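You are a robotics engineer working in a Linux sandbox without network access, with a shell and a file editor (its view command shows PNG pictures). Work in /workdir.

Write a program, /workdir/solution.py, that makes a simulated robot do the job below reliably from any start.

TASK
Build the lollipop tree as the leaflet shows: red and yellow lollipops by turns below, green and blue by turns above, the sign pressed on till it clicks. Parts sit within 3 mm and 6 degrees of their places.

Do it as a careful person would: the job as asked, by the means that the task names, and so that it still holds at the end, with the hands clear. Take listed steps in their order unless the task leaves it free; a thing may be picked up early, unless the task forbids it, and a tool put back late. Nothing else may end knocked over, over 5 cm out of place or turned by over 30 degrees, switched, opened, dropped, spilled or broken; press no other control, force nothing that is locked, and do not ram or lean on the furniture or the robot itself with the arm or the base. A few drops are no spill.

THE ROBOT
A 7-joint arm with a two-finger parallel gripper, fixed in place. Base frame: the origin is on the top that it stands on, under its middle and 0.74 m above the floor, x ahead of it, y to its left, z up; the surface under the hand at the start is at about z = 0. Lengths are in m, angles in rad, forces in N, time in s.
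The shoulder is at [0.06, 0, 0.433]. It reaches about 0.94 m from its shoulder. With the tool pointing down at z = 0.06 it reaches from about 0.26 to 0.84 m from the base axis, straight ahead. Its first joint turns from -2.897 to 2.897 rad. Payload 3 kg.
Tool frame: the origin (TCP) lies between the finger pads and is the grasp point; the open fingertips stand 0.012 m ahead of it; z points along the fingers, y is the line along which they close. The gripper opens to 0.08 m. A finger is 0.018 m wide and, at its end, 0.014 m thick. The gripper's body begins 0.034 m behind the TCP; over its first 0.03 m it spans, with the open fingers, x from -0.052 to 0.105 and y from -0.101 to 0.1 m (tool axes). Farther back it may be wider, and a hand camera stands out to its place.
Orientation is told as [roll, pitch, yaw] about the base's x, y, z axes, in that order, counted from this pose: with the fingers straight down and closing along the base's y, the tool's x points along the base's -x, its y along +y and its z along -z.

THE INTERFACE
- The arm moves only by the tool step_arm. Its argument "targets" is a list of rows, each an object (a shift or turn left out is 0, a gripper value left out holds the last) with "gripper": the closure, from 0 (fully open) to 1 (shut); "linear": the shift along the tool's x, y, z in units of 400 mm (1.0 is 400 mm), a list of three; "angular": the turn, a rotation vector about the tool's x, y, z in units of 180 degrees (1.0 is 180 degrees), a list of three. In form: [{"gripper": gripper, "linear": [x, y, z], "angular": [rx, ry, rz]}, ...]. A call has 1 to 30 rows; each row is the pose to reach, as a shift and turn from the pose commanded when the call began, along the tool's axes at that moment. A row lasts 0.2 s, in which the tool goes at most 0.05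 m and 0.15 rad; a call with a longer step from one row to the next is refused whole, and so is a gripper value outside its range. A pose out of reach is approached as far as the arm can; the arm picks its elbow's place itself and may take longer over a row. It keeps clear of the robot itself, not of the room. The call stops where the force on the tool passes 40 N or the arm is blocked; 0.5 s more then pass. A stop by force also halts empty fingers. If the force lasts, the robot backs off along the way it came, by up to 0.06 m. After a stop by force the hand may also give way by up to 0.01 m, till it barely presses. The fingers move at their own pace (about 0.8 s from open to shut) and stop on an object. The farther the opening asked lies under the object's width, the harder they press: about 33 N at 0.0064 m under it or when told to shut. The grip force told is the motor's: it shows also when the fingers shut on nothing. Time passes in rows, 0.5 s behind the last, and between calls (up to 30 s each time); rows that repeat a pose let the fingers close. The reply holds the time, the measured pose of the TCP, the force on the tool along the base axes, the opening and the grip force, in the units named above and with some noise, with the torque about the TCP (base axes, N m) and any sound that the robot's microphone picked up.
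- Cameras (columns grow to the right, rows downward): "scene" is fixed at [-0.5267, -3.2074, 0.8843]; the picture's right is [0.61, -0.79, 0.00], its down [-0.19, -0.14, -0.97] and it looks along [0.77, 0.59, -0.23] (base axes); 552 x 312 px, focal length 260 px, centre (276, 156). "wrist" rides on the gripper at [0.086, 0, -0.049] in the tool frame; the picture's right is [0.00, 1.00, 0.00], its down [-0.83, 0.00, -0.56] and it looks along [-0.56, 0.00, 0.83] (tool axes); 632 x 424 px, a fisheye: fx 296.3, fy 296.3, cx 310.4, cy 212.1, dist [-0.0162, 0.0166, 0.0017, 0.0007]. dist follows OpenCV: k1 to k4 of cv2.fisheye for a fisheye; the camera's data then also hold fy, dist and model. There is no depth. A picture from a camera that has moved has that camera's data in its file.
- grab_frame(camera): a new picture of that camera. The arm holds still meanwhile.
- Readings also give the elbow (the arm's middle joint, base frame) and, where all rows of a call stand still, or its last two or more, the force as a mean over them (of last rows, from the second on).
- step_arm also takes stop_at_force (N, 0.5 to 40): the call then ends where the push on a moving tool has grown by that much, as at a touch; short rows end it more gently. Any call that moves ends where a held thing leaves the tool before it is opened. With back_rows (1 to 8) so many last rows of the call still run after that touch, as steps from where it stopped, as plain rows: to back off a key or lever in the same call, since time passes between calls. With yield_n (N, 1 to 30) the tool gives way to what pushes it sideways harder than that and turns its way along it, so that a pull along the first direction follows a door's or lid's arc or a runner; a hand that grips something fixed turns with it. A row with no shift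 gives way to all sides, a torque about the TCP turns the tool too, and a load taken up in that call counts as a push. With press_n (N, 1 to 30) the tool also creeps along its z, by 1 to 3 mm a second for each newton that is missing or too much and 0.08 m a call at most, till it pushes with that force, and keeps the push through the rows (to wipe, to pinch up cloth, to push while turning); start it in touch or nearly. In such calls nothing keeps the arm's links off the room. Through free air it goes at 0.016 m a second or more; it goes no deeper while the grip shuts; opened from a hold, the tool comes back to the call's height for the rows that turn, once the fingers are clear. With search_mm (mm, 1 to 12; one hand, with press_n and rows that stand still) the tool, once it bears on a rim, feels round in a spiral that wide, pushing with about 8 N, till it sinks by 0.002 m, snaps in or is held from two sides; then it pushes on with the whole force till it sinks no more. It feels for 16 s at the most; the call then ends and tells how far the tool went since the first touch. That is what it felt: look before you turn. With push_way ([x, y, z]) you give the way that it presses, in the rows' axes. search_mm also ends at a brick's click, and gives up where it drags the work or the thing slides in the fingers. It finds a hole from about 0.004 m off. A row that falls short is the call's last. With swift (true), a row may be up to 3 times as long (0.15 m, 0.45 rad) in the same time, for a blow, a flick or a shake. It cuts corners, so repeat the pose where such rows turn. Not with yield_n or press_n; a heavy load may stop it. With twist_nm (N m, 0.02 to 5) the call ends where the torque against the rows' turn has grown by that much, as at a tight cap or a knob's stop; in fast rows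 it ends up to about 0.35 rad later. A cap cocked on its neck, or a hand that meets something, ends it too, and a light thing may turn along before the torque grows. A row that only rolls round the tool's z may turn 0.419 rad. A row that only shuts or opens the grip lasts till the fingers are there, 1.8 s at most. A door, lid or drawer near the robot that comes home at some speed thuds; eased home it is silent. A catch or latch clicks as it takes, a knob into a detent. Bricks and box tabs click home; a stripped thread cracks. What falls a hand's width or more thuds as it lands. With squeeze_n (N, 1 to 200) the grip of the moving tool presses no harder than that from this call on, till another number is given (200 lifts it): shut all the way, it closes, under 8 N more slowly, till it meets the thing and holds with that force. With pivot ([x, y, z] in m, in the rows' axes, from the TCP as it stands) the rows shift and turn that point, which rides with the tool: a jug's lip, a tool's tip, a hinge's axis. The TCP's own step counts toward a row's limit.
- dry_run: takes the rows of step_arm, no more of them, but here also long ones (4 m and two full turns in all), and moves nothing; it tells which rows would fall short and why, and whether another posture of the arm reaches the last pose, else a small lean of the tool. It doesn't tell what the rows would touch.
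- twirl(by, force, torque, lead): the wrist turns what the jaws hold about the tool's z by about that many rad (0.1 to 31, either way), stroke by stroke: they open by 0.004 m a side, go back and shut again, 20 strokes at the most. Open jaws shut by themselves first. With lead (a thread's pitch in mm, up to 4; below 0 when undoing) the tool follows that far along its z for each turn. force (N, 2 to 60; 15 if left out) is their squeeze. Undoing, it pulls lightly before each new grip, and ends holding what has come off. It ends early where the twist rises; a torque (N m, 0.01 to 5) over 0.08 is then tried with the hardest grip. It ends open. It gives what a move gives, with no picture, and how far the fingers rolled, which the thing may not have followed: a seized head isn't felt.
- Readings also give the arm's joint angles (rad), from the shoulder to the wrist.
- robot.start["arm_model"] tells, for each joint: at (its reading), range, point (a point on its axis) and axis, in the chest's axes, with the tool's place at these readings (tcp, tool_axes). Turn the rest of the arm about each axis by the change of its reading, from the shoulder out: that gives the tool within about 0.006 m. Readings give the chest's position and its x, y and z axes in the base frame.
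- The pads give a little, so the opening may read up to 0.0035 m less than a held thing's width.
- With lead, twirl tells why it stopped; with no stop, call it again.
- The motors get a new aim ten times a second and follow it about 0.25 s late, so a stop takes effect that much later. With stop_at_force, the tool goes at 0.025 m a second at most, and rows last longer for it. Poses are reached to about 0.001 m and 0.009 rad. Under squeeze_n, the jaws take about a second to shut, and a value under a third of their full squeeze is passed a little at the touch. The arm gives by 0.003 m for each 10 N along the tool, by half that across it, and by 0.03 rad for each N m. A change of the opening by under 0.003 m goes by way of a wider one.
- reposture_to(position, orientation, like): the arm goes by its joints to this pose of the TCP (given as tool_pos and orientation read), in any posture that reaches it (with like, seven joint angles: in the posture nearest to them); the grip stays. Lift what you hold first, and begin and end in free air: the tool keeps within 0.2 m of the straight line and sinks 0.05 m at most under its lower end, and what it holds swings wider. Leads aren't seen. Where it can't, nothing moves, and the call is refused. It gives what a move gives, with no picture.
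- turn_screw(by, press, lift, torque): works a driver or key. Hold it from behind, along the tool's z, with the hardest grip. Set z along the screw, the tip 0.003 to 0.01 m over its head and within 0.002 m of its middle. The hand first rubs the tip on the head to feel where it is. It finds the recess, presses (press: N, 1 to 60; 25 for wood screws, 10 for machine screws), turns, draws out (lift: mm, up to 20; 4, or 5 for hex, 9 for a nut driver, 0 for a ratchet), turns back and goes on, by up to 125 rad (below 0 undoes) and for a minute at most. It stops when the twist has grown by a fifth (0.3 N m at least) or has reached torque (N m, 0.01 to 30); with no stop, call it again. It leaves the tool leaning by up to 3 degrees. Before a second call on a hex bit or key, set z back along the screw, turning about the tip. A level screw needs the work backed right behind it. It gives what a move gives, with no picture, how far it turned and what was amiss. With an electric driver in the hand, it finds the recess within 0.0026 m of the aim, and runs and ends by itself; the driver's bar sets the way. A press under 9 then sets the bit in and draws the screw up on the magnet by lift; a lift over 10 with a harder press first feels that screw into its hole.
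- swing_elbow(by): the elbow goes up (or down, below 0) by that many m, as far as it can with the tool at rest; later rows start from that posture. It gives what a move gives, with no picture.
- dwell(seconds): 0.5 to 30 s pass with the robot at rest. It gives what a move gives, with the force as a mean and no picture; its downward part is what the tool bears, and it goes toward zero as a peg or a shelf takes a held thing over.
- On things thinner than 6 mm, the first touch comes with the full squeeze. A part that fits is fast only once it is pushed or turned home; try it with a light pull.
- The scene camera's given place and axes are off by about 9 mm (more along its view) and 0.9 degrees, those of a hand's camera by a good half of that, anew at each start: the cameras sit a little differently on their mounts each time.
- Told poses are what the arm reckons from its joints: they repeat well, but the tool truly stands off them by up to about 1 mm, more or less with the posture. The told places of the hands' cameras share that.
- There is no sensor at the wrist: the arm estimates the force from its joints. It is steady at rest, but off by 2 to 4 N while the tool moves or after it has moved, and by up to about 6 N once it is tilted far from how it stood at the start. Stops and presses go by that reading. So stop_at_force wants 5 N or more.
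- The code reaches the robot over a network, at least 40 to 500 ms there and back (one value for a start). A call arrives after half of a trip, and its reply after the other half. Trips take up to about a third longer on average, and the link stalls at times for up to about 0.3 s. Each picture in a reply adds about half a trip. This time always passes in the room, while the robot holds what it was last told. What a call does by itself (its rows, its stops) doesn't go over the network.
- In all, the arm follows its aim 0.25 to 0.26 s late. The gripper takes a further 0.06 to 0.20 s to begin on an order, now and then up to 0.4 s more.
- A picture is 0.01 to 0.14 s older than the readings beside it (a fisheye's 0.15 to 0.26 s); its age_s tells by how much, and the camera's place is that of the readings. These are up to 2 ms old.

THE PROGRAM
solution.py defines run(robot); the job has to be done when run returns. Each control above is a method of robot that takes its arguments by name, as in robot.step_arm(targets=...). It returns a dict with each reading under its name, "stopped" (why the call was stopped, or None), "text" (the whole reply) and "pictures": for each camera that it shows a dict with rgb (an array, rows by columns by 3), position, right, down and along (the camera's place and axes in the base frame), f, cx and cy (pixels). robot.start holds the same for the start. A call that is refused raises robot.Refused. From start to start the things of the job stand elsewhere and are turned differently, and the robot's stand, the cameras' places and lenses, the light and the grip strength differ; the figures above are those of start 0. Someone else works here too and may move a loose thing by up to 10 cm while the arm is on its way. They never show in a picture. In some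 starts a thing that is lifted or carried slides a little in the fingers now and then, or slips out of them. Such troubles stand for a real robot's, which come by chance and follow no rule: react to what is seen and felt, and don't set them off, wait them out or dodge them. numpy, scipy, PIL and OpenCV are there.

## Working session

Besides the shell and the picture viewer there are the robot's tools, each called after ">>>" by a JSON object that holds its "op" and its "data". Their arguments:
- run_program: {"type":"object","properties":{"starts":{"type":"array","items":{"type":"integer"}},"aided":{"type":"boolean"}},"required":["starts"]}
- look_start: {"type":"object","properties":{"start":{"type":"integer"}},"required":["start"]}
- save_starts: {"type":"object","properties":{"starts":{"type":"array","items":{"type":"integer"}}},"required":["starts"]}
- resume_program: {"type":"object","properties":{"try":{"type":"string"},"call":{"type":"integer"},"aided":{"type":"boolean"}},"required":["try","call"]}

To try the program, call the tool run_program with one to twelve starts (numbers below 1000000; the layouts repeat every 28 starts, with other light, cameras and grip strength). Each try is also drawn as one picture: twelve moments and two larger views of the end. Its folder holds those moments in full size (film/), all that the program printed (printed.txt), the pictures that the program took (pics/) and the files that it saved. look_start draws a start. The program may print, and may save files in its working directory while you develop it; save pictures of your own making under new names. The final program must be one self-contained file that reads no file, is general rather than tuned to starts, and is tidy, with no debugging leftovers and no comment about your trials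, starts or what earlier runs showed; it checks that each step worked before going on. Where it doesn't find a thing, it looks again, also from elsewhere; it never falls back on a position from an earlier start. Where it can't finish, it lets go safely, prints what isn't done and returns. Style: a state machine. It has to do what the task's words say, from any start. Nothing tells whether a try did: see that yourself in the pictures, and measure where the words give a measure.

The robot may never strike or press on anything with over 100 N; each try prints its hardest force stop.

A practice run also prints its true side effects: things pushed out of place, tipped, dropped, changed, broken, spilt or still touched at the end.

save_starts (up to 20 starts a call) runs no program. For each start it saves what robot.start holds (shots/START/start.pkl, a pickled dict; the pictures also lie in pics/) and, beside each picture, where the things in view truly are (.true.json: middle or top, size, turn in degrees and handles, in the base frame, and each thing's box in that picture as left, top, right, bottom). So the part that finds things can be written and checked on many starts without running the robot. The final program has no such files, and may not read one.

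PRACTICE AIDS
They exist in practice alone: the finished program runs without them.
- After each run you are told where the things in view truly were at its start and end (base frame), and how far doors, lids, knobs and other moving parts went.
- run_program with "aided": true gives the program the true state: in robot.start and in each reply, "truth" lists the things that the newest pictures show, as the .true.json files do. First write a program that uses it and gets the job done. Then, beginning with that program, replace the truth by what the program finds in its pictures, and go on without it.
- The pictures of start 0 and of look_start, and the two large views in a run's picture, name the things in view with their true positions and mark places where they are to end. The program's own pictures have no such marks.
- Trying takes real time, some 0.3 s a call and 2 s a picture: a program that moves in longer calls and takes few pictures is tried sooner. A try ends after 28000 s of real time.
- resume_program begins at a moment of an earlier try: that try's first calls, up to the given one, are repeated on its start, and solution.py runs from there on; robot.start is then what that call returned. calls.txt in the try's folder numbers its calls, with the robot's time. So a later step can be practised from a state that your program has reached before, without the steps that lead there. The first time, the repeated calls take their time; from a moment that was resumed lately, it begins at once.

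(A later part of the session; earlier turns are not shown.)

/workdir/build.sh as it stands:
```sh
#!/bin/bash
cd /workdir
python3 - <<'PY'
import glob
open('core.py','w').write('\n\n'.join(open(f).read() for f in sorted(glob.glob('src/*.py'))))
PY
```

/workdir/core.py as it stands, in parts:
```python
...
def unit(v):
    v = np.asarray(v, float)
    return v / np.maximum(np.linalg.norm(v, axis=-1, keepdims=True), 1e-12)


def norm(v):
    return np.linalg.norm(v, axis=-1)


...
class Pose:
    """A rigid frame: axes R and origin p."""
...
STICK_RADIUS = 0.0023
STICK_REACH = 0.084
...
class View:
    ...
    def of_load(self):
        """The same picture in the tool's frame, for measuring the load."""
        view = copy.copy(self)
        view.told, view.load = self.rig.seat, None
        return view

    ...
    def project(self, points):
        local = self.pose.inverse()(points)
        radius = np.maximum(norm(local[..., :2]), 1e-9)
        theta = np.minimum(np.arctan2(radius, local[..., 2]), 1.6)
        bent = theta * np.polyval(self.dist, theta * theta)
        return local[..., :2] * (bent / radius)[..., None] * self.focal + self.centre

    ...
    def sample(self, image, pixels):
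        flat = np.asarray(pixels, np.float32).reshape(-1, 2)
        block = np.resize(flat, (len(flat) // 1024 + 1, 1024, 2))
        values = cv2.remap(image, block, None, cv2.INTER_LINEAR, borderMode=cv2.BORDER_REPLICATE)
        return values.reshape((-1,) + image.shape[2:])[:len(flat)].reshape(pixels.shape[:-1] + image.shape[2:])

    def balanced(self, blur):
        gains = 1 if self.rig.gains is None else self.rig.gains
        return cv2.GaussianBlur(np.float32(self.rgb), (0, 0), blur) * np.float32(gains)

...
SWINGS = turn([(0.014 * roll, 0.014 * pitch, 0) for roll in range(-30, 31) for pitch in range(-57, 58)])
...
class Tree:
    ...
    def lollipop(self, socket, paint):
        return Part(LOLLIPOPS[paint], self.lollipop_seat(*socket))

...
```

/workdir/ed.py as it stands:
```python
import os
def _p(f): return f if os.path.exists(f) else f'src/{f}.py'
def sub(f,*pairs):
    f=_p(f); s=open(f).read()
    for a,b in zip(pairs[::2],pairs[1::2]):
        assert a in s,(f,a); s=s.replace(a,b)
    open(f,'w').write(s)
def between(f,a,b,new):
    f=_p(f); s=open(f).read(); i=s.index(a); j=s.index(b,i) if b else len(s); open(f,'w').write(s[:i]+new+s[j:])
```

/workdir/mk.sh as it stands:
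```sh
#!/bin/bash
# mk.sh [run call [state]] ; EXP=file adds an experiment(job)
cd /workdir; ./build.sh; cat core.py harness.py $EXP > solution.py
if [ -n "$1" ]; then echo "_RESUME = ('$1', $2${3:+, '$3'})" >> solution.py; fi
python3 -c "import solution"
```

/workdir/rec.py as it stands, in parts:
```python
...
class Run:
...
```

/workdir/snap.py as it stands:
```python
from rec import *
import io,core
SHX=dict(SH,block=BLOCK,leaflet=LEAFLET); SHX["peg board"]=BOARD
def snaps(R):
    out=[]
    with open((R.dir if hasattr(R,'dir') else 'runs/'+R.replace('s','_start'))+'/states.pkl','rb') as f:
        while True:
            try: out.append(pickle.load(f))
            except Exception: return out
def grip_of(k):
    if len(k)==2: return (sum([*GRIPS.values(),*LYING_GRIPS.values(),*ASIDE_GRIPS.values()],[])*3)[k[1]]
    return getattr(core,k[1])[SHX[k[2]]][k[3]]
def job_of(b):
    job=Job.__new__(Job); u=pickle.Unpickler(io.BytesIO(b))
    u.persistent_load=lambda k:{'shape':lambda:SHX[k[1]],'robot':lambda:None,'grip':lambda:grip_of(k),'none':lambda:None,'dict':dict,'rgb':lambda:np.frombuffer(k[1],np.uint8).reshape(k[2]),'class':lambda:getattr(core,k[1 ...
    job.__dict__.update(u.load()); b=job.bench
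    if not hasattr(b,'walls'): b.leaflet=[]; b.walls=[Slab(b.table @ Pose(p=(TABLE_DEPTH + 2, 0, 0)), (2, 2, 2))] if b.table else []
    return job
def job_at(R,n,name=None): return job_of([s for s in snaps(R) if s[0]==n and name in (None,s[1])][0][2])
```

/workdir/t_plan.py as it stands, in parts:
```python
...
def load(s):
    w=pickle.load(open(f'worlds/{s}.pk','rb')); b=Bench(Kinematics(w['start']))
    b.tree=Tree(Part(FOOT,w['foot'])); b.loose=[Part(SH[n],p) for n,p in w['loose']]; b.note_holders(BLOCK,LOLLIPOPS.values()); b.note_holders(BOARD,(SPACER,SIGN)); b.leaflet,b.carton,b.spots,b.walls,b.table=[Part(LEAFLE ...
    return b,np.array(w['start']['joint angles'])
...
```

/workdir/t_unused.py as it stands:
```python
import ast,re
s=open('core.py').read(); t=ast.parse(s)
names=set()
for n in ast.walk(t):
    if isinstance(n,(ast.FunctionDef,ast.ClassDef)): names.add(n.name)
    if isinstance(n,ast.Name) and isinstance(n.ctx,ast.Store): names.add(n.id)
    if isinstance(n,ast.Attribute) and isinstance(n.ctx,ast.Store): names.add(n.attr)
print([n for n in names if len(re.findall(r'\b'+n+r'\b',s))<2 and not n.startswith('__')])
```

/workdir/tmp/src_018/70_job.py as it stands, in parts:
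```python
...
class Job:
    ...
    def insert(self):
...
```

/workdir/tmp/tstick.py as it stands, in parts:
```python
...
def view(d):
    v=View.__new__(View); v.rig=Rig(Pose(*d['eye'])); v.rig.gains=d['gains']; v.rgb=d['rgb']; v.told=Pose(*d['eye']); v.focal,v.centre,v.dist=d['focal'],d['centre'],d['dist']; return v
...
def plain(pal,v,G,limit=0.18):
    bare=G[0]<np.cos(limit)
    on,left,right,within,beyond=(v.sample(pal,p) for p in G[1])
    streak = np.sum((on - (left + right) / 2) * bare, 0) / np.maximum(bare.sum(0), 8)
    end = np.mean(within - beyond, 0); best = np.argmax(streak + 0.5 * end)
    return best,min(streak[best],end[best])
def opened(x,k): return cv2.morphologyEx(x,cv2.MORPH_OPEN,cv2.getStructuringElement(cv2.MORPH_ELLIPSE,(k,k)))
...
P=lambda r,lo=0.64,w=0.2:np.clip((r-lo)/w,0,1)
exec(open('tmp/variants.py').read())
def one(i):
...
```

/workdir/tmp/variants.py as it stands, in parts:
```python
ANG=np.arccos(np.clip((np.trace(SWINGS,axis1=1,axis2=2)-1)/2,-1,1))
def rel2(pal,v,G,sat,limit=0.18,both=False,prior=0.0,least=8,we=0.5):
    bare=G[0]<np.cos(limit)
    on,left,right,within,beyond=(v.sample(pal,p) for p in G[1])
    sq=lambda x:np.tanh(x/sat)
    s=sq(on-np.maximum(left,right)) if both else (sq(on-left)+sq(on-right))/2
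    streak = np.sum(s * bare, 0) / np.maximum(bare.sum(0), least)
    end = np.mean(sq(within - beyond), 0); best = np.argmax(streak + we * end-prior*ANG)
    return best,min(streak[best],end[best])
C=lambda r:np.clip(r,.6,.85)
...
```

View /workdir/tmp/m1.png

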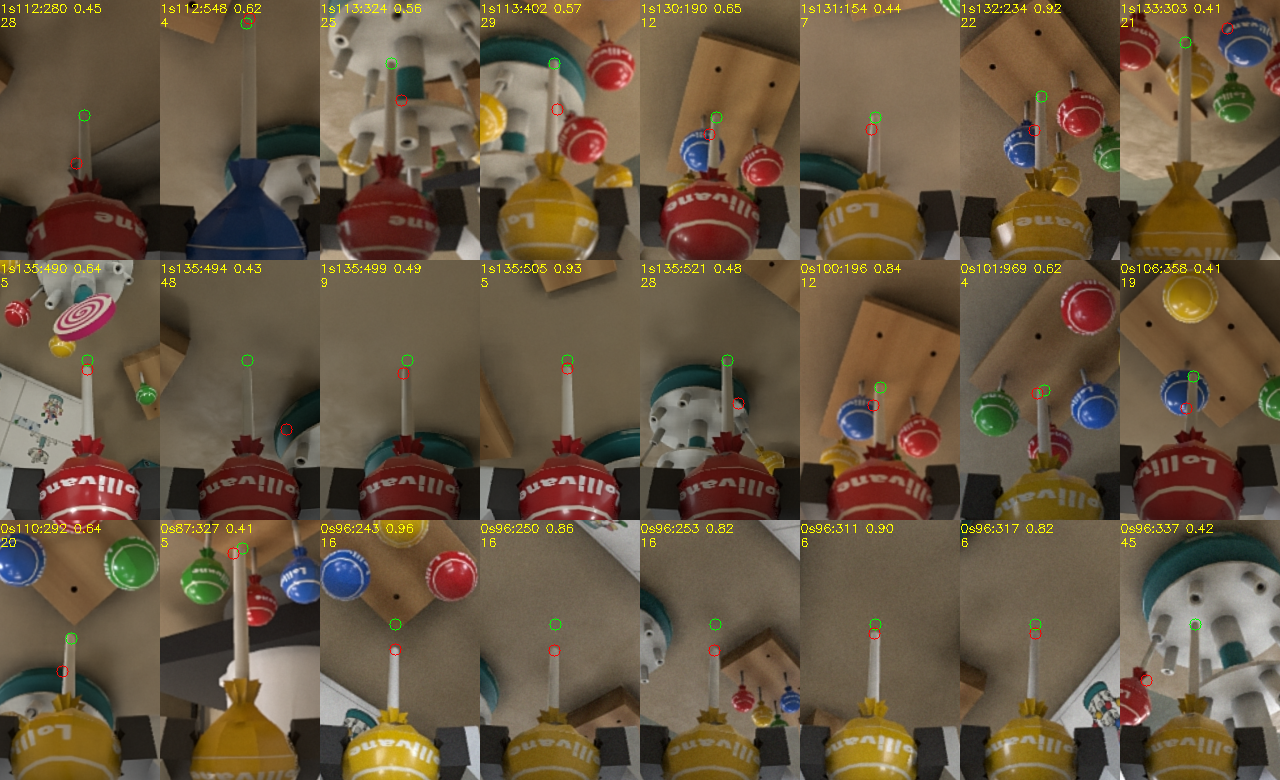

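```bash
cd /workdir; python3 - <<'E'
s=open('tmp/variants.py').read()
s=s[:s.index("VAR=")]+'''
def rel3(pal,v,G,sat,limit=0.24,prior=0.3,wf=0.5,least=8):
    bare=G[0]<np.cos(limit)
    on,left,right,within,beyond=(v.sample(pal,p) for p in G[1])
    sq=lambda x:np.tanh(x/sat)
    streak = np.sum(sq(on-np.maximum(left,right)) * bare, 0) / np.maximum(bare.sum(0), least)
    fine = np.sum((on-(left+right)/2) * bare, 0) / np.maximum(bare.sum(0), least)+0.5*np.mean(within - beyond,0)
    end = np.mean(sq(within - beyond), 0); best = np.argmax(streak + 0.5 * end-prior*ANG+wf*fine)
    return best,min(streak[best],end[best])
VAR={'now':lambda r,v,G:plain(P(r),v,G),
'both.08 p.3':lambda r,v,G:rel2(opened(C(r),5),v,G,0.08,0.24,True,0.3),
'both.1 p.3':lambda r,v,G:rel2(opened(C(r),5),v,G,0.1,0.24,True,0.3),
'both.12 p.2':lambda r,v,G:rel2(opened(C(r),5),v,G,0.12,0.24,True,0.2),
'both.08 p0':lambda r,v,G:rel2(opened(C(r),5),v,G,0.08,0.24,True,0.0),
'both.08 o7':lambda r,v,G:rel2(opened(C(r),7),v,G,0.08,0.24,True,0.3),
'both.08 .8':lambda r,v,G:rel2(opened(np.clip(r,.6,.8),5),v,G,0.08,0.24,True,0.3),
'both.08 .76':lambda r,v,G:rel2(opened(np.clip(r,.6,.76),5),v,G,0.08,0.24,True,0.3),
'fine2':lambda r,v,G:rel3(opened(C(r),5),v,G,0.08,wf=2),
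}
'''
open('tmp/variants.py','w').write(s)
E
python3 tmp/tstick.py 2>/dev/null
cat > tmp/stat.py <<'E'
import sys; sys.path.insert(0,'/workdir/tmp')
from tstick import *
names,O=pickle.load(open('tmp/stick_out.pk','rb')); H=np.array([d['hold'] for d in D])
good=(O[...,0]>0.4)&(norm(O[...,1:])<0.004); allg=good.all(1)
for k,n in enumerate(names):
    d=np.vstack([O[i,k,1:]-O[j,k,1:] for h in set(H) for i,j in itertools.combinations(np.flatnonzero((H==h)&allg),2)])*1000
    print(f'{n:14}','bias vs now',((O[allg,k,1:]-O[allg,0,1:]).mean(0)*1000).round(2),'sd',((O[allg,k,1:]-O[allg,0,1:]).std(0)*1000).round(2),'pair rms',np.sqrt((d**2).mean(0)).round(2),len(d))
E
mv tmp/stat.py tmp/sstat.py; python3 tmp/sstat.py
```

```text
now              right 500 | 0.2: ok 497 off 24 bad 99 m 0.94 | 0.3: ok 487 off 17 bad 71 m 0.91 | 0.4: ok 457 off 15 bad 50 m 0.81 | 0.5: ok 407 off 11 bad 32 m 0.73 | 0.6: ok 352 off  9 bad 16 m 0.65
both.08 p.3      right 568 | 0.2: ok 554 off 18 bad 33 m 0.89 | 0.3: ok 534 off 14 bad 20 m 0.88 | 0.4: ok 512 off 10 bad 11 m 0.85 | 0.5: ok 485 off 10 bad 10 m 0.80 | 0.6: ok 450 off  5 bad  7 m 0.77
both.1 p.3       right 565 | 0.2: ok 543 off 16 bad 29 m 0.87 | 0.3: ok 521 off 12 bad 15 m 0.85 | 0.4: ok 490 off 11 bad 11 m 0.81 | 0.5: ok 460 off  7 bad  7 m 0.77 | 0.6: ok 413 off  6 bad  7 m 0.74
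both.12 p.2      right 561 | 0.2: ok 536 off 12 bad 26 m 0.88 | 0.3: ok 509 off 10 bad 15 m 0.84 | 0.4: ok 477 off  7 bad  9 m 0.79 | 0.5: ok 431 off  6 bad  8 m 0.75 | 0.6: ok 373 off  5 bad  3 m 0.71
both.08 p0       right 554 | 0.2: ok 545 off 17 bad 42 m 0.91 | 0.3: ok 529 off 13 bad 26 m 0.89 | 0.4: ok 507 off 11 bad 13 m 0.86 | 0.5: ok 484 off 11 bad 11 m 0.82 | 0.6: ok 449 off  6 bad  7 m 0.78
both.08 o7       right 560 | 0.2: ok 533 off 16 bad 25 m 0.88 | 0.3: ok 504 off 12 bad 14 m 0.84 | 0.4: ok 480 off  8 bad  5 m 0.82 | 0.5: ok 447 off  6 bad  4 m 0.78 | 0.6: ok 399 off  4 bad  3 m 0.76
both.08 .8       right 574 | 0.2: ok 554 off 15 bad 26 m 0.93 | 0.3: ok 534 off 14 bad 17 m 0.91 | 0.4: ok 507 off  9 bad 12 m 0.89 | 0.5: ok 478 off  9 bad 10 m 0.84 | 0.6: ok 444 off  6 bad  7 m 0.80
both.08 .76      right 576 | 0.2: ok 556 off 15 bad 25 m 0.97 | 0.3: ok 530 off 13 bad 12 m 0.94 | 0.4: ok 499 off 11 bad  9 m 0.92 | 0.5: ok 462 off 11 bad  7 m 0.88 | 0.6: ok 399 off  7 bad  4 m 0.85
fine2            right 566 | 0.2: ok 552 off 19 bad 33 m 0.90 | 0.3: ok 533 off 14 bad 21 m 0.89 | 0.4: ok 511 off 10 bad 12 m 0.85 | 0.5: ok 486 off 10 bad 10 m 0.80 | 0.6: ok 449 off  5 bad  7 m 0.77
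now            bias vs now [0. 0. 0.] sd [0. 0. 0.] pair rms [1.3  1.61 0.43] 109
both.08 p.3    bias vs now [ 0.32 -0.15 -0.01] sd [0.55 0.64 0.23] pair rms [0.91 1.09 0.39] 109
both.1 p.3     bias vs now [ 0.33 -0.14 -0.  ] sd [0.55 0.63 0.23] pair rms [0.92 1.09 0.39] 109
both.12 p.2    bias vs now [ 0.32 -0.14 -0.  ] sd [0.55 0.63 0.22] pair rms [0.92 1.08 0.39] 109
both.08 p0     bias vs now [ 0.31 -0.15  0.  ] sd [0.56 0.62 0.22] pair rms [0.94 1.14 0.39] 109
both.08 o7     bias vs now [ 0.41 -0.12 -0.  ] sd [0.61 0.72 0.25] pair rms [0.89 0.79 0.39] 109
both.08 .8     bias vs now [ 0.38 -0.17 -0.02] sd [0.57 0.66 0.25] pair rms [0.93 1.06 0.4 ] 109
both.08 .76    bias vs now [ 0.5  -0.16 -0.04] sd [0.58 0.68 0.28] pair rms [1.05 1.02 0.42] 109
fine2          bias vs now [ 0.3  -0.14 -0.01] sd [0.53 0.59 0.2 ] pair rms [0.94 1.19 0.4 ] 109
```

```bash
cd /workdir; cat >> tmp/sstat.py <<'E'
S=np.array([Pose(*d['true'])([0,0,-STICK_REACH])-Pose(*d['start'])([0,0,-STICK_REACH]) for d in D])
ok=allg&(norm(S)<0.004)
for k,n in enumerate(names):
    e=(O[ok,k,1:]+S[ok])*1000; print(f'{n:14} vs start mean',e.mean(0).round(2),'median',np.median(e,0).round(2),'sd',e.std(0).round(2),ok.sum())
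E
python3 tmp/sstat.py | tail -9; grep -h "   push" runs/031_start*/log.txt runs/030_start*/log.txt | awk '{print int($2/2)*2}' | sort -n | uniq -c | tr '\n' ';'
```

```text
now            vs start mean [-0.42  0.04  0.08] median [ 0.  0. -0.] sd [0.99 1.34 0.39] 397
both.08 p.3    vs start mean [-0.11 -0.1   0.08] median [0. 0. 0.] sd [0.89 1.1  0.31] 397
both.1 p.3     vs start mean [-0.1  -0.1   0.08] median [0. 0. 0.] sd [0.89 1.1  0.31] 397
both.12 p.2    vs start mean [-0.11 -0.1   0.08] median [0. 0. 0.] sd [0.9  1.11 0.32] 397
both.08 p0     vs start mean [-0.12 -0.11  0.09] median [0. 0. 0.] sd [0.92 1.12 0.33] 397
both.08 o7     vs start mean [-0.02 -0.07  0.08] median [0. 0. 0.] sd [0.94 1.05 0.31] 397
both.08 .8     vs start mean [-0.04 -0.12  0.07] median [0. 0. 0.] sd [0.91 1.1  0.32] 397
both.08 .76    vs start mean [ 0.08 -0.12  0.04] median [0. 0. 0.] sd [0.92 1.09 0.32] 397
fine2          vs start mean [-0.13 -0.1   0.08] median [0. 0. 0.] sd [0.9  1.12 0.33] 397
      9 -6;      3 -2;    360 0;      4 2;      1 4;      1 10;      2 12;      1 14;      4 16;     13 18;      6 20;      1 22;      1 26;      1 32;      1 44;      1 48;      1 58;      1 68;
```

```bash
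cd /workdir; python3 - <<'E'
from ed import *
between('35_fit','def along_streak','def gauged','''def paleness(view):
    """The picture's paleness, without the thin grey fringes where opposite colours meet."""
    rgb = view.balanced(0.7)
    return cv2.morphologyEx(np.clip(rgb.min(2) / (rgb.max(2) + 1), 0.6, 0.82), cv2.MORPH_OPEN,
                            cv2.getStructuringElement(cv2.MORPH_ELLIPSE, (5, 5)))


def along_streak(lollipop, view):
    """A held lollipop's pose, swung about its head so that the stick lies on the pale streak in the
    picture and ends with it; and how clearly that streak and its end stand out, from 0 to 1."""
    pale, eye, ways = paleness(view), view.pose.p, -SWINGS @ lollipop.axis
    shaft = lollipop.p + np.linspace(0.036, STICK_REACH, 14)[:, None, None] * ways
    bare = unit(shaft - eye) @ unit(lollipop.p - eye) < np.cos(0.24)
    rays = unit(shaft[-1] - eye)
    beside = unit(np.cross(rays, ways))
    onward = np.cross(beside, rays)
    ends = shaft[-1] + onward * STICK_RADIUS * np.abs(np.sum(rays * ways, 1, keepdims=True))
    steps = np.array([0.0004, 0.0008, 0.0014, 0.002, 0.003])[:, None, None] * onward
    on, left, right, within, beyond = (view.sample(pale, view.project(points)) / 0.08 for points in (
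        shaft, shaft - 0.003 * beside, shaft + 0.003 * beside, ends - steps, ends + steps))
    streak = np.sum(np.tanh(on - np.maximum(left, right)) * bare, 0) / np.maximum(bare.sum(0), 8)
    end = np.mean(np.tanh(within - beyond), 0)
    best = np.argmax(streak + 0.5 * end - 0.3 * norm(ways + lollipop.axis))
    return Pose(SWINGS[best] @ lollipop.R, lollipop.p), min(streak[best], end[best])


''')
E
./build.sh; grep -n "paleness" core.py; cat > tmp/v17.py <<'E'
import sys; sys.path.insert(0,'/workdir/tmp')
from tstick import *
A=pickle.load(open('tmp/sticks.pk','rb'))
def f(i):
    d=A[i]; pose,c=along_streak(Pose(*d['start']),view(d)); t=lambda P:P([0,0,-STICK_REACH])
    return c,norm(t(pose)-t(Pose(*d['true'])))*1000,norm(t(pose)-t(Pose(*d['start'])))*1000
with Pool(2) as p: O=np.array(p.map(f,range(len(A)),8))
a=O[:,0]>0.4; print(len(O),(a&(O[:,1]<4)).sum(),(a&(O[:,1]>=4)&(O[:,1]<10)).sum(),(a&(O[:,1]>=10)).sum())
for h in ('031s131:461','031s135:403'): print(h,[(d['tag'].split(':')[1],*o.round(2).tolist()) for d,o in zip(A,O) if d['hold']==h])
from snap import *
R=Run('031s113'); load=job_at(R,546,'gauge').arm.load
for n in (547,550,553,567,571,629,633):
    pose,c=along_streak(load.pose,R.view(n).of_load()); print(n,round(c,2),((pose([0,0,-STICK_REACH])-load.pose([0,0,-STICK_REACH]))*1000).round(1))
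E
python3 tmp/v17.py
```

```text
817:def paleness(view):
818:    """The picture's paleness, without the thin grey fringes where opposite colours meet."""
827:    pale, eye, ways = paleness(view), view.pose.p, -SWINGS @ lollipop.axis
662 510 12 15
031s131:461 [('465', 0.72, 47.89, 0.0), ('468', 0.42, 47.49, 3.72), ('483', 0.01, 58.82, 11.81), ('487', 0.9, 48.03, 1.18), ('493', 0.28, 36.71, 13.75)]
031s135:403 [('490', 0.45, 5.42, 18.78), ('494', 0.35, 47.58, 29.53), ('499', 0.39, 9.0, 15.43), ('505', 0.86, 5.29, 18.78), ('511', 0.16, 6.69, 30.43), ('516', 0.91, 0.85, 24.61), ('520', 0.2, 28.28, 7.6), ('521', 0.27, 28.27, 7.6), ('524', 0.6, 3.58, 22.53), ('529', 0.28, 47.74, 30.45), ('532', 0.9, 0.78, 24.61), ('536', 0.21, 1.05, 23.47), ('542', 0.89, 0.41, 23.44)]
547 0.74 [-1.2 -2.4 -0. ]
550 0.45 [ 0.  -2.4 -0. ]
553 0.64 [ 0.  -1.2 -0. ]
567 0.1 [ 7.   1.2 -0.3]
571 0.24 [-1.2 -2.4 -0. ]
629 0.69 [ 0.  -1.2 -0. ]
633 0.25 [-2.4  0.  -0. ]
```

```bash
cd /workdir; cat > tmp/ends.py <<'E'
import sys,glob,cv2,numpy as np
T=[]
for d in sorted(glob.glob(f'runs/{sys.argv[1]}_start*')):
    im=cv2.imread(d+'/film.png')
    if im is None: continue
    a=cv2.resize(im[600:1000,660:1260],None,fx=.7,fy=.7,interpolation=cv2.INTER_AREA); cv2.putText(a,d[9:],(2,270),0,.6,(255,255,255),2); T.append(a)
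T+=[T[0]*0]*(-len(T)%3); cv2.imwrite('tmp/m1.png',np.vstack([np.hstack(T[i:i+3]) for i in range(0,len(T),3)]))
E
python3 tmp/ends.py 031
```

```text
(no output)
```

View /workdir/tmp/m1.png

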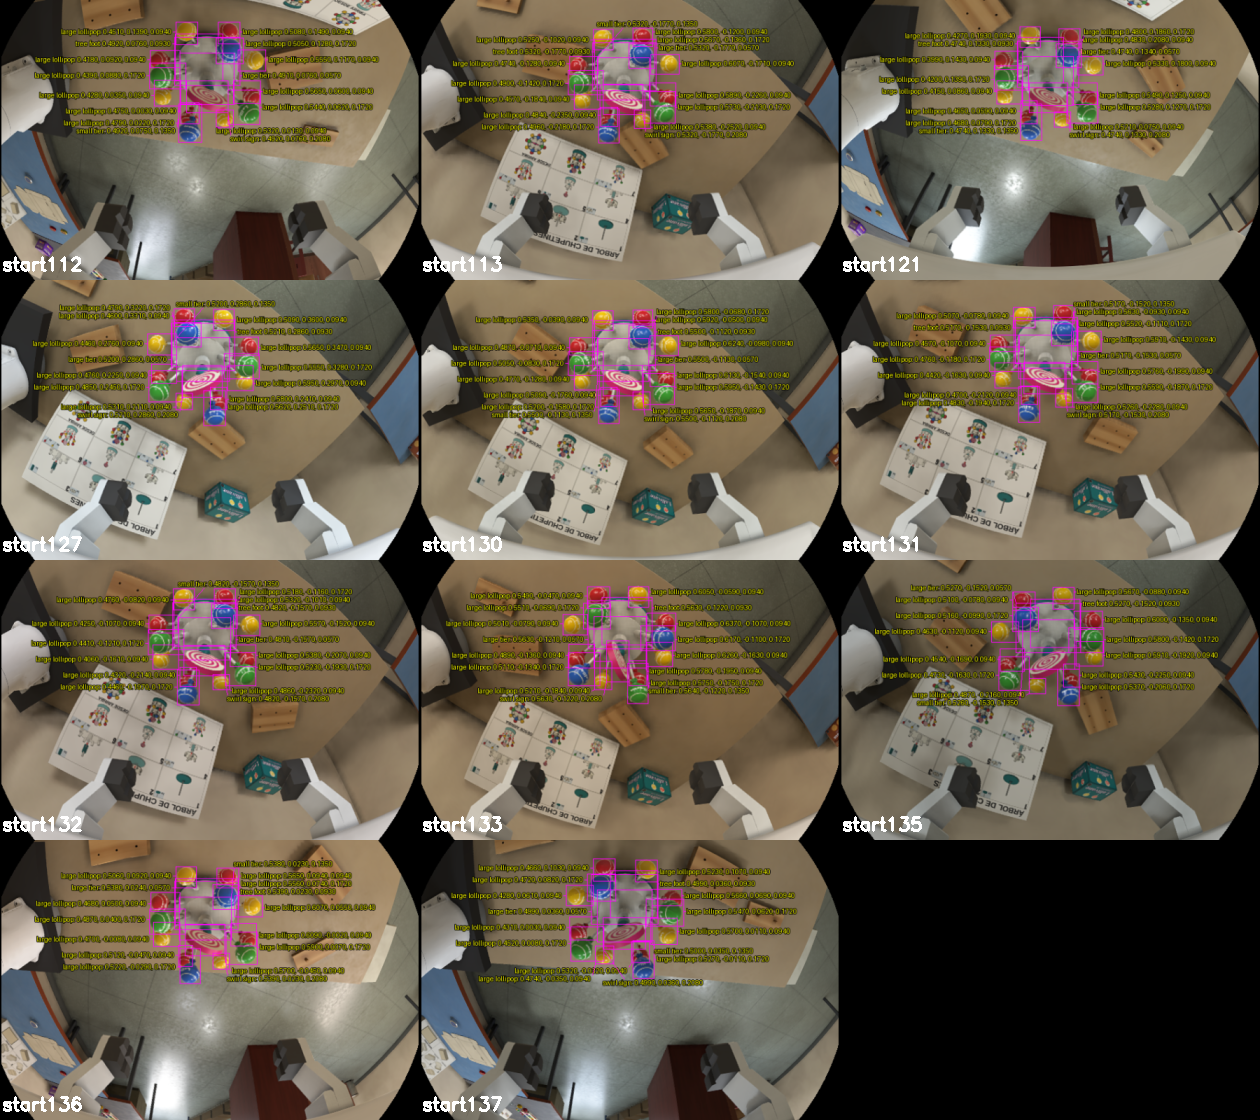

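```bash
cd /workdir; ./build.sh; awk 'length>120' core.py; python3 t_unused.py; cp core.py core_032.py; cp -r src src_bak_032; ./mk.sh; rm -f tmp/stick_out.pk
```

```text
[]
```

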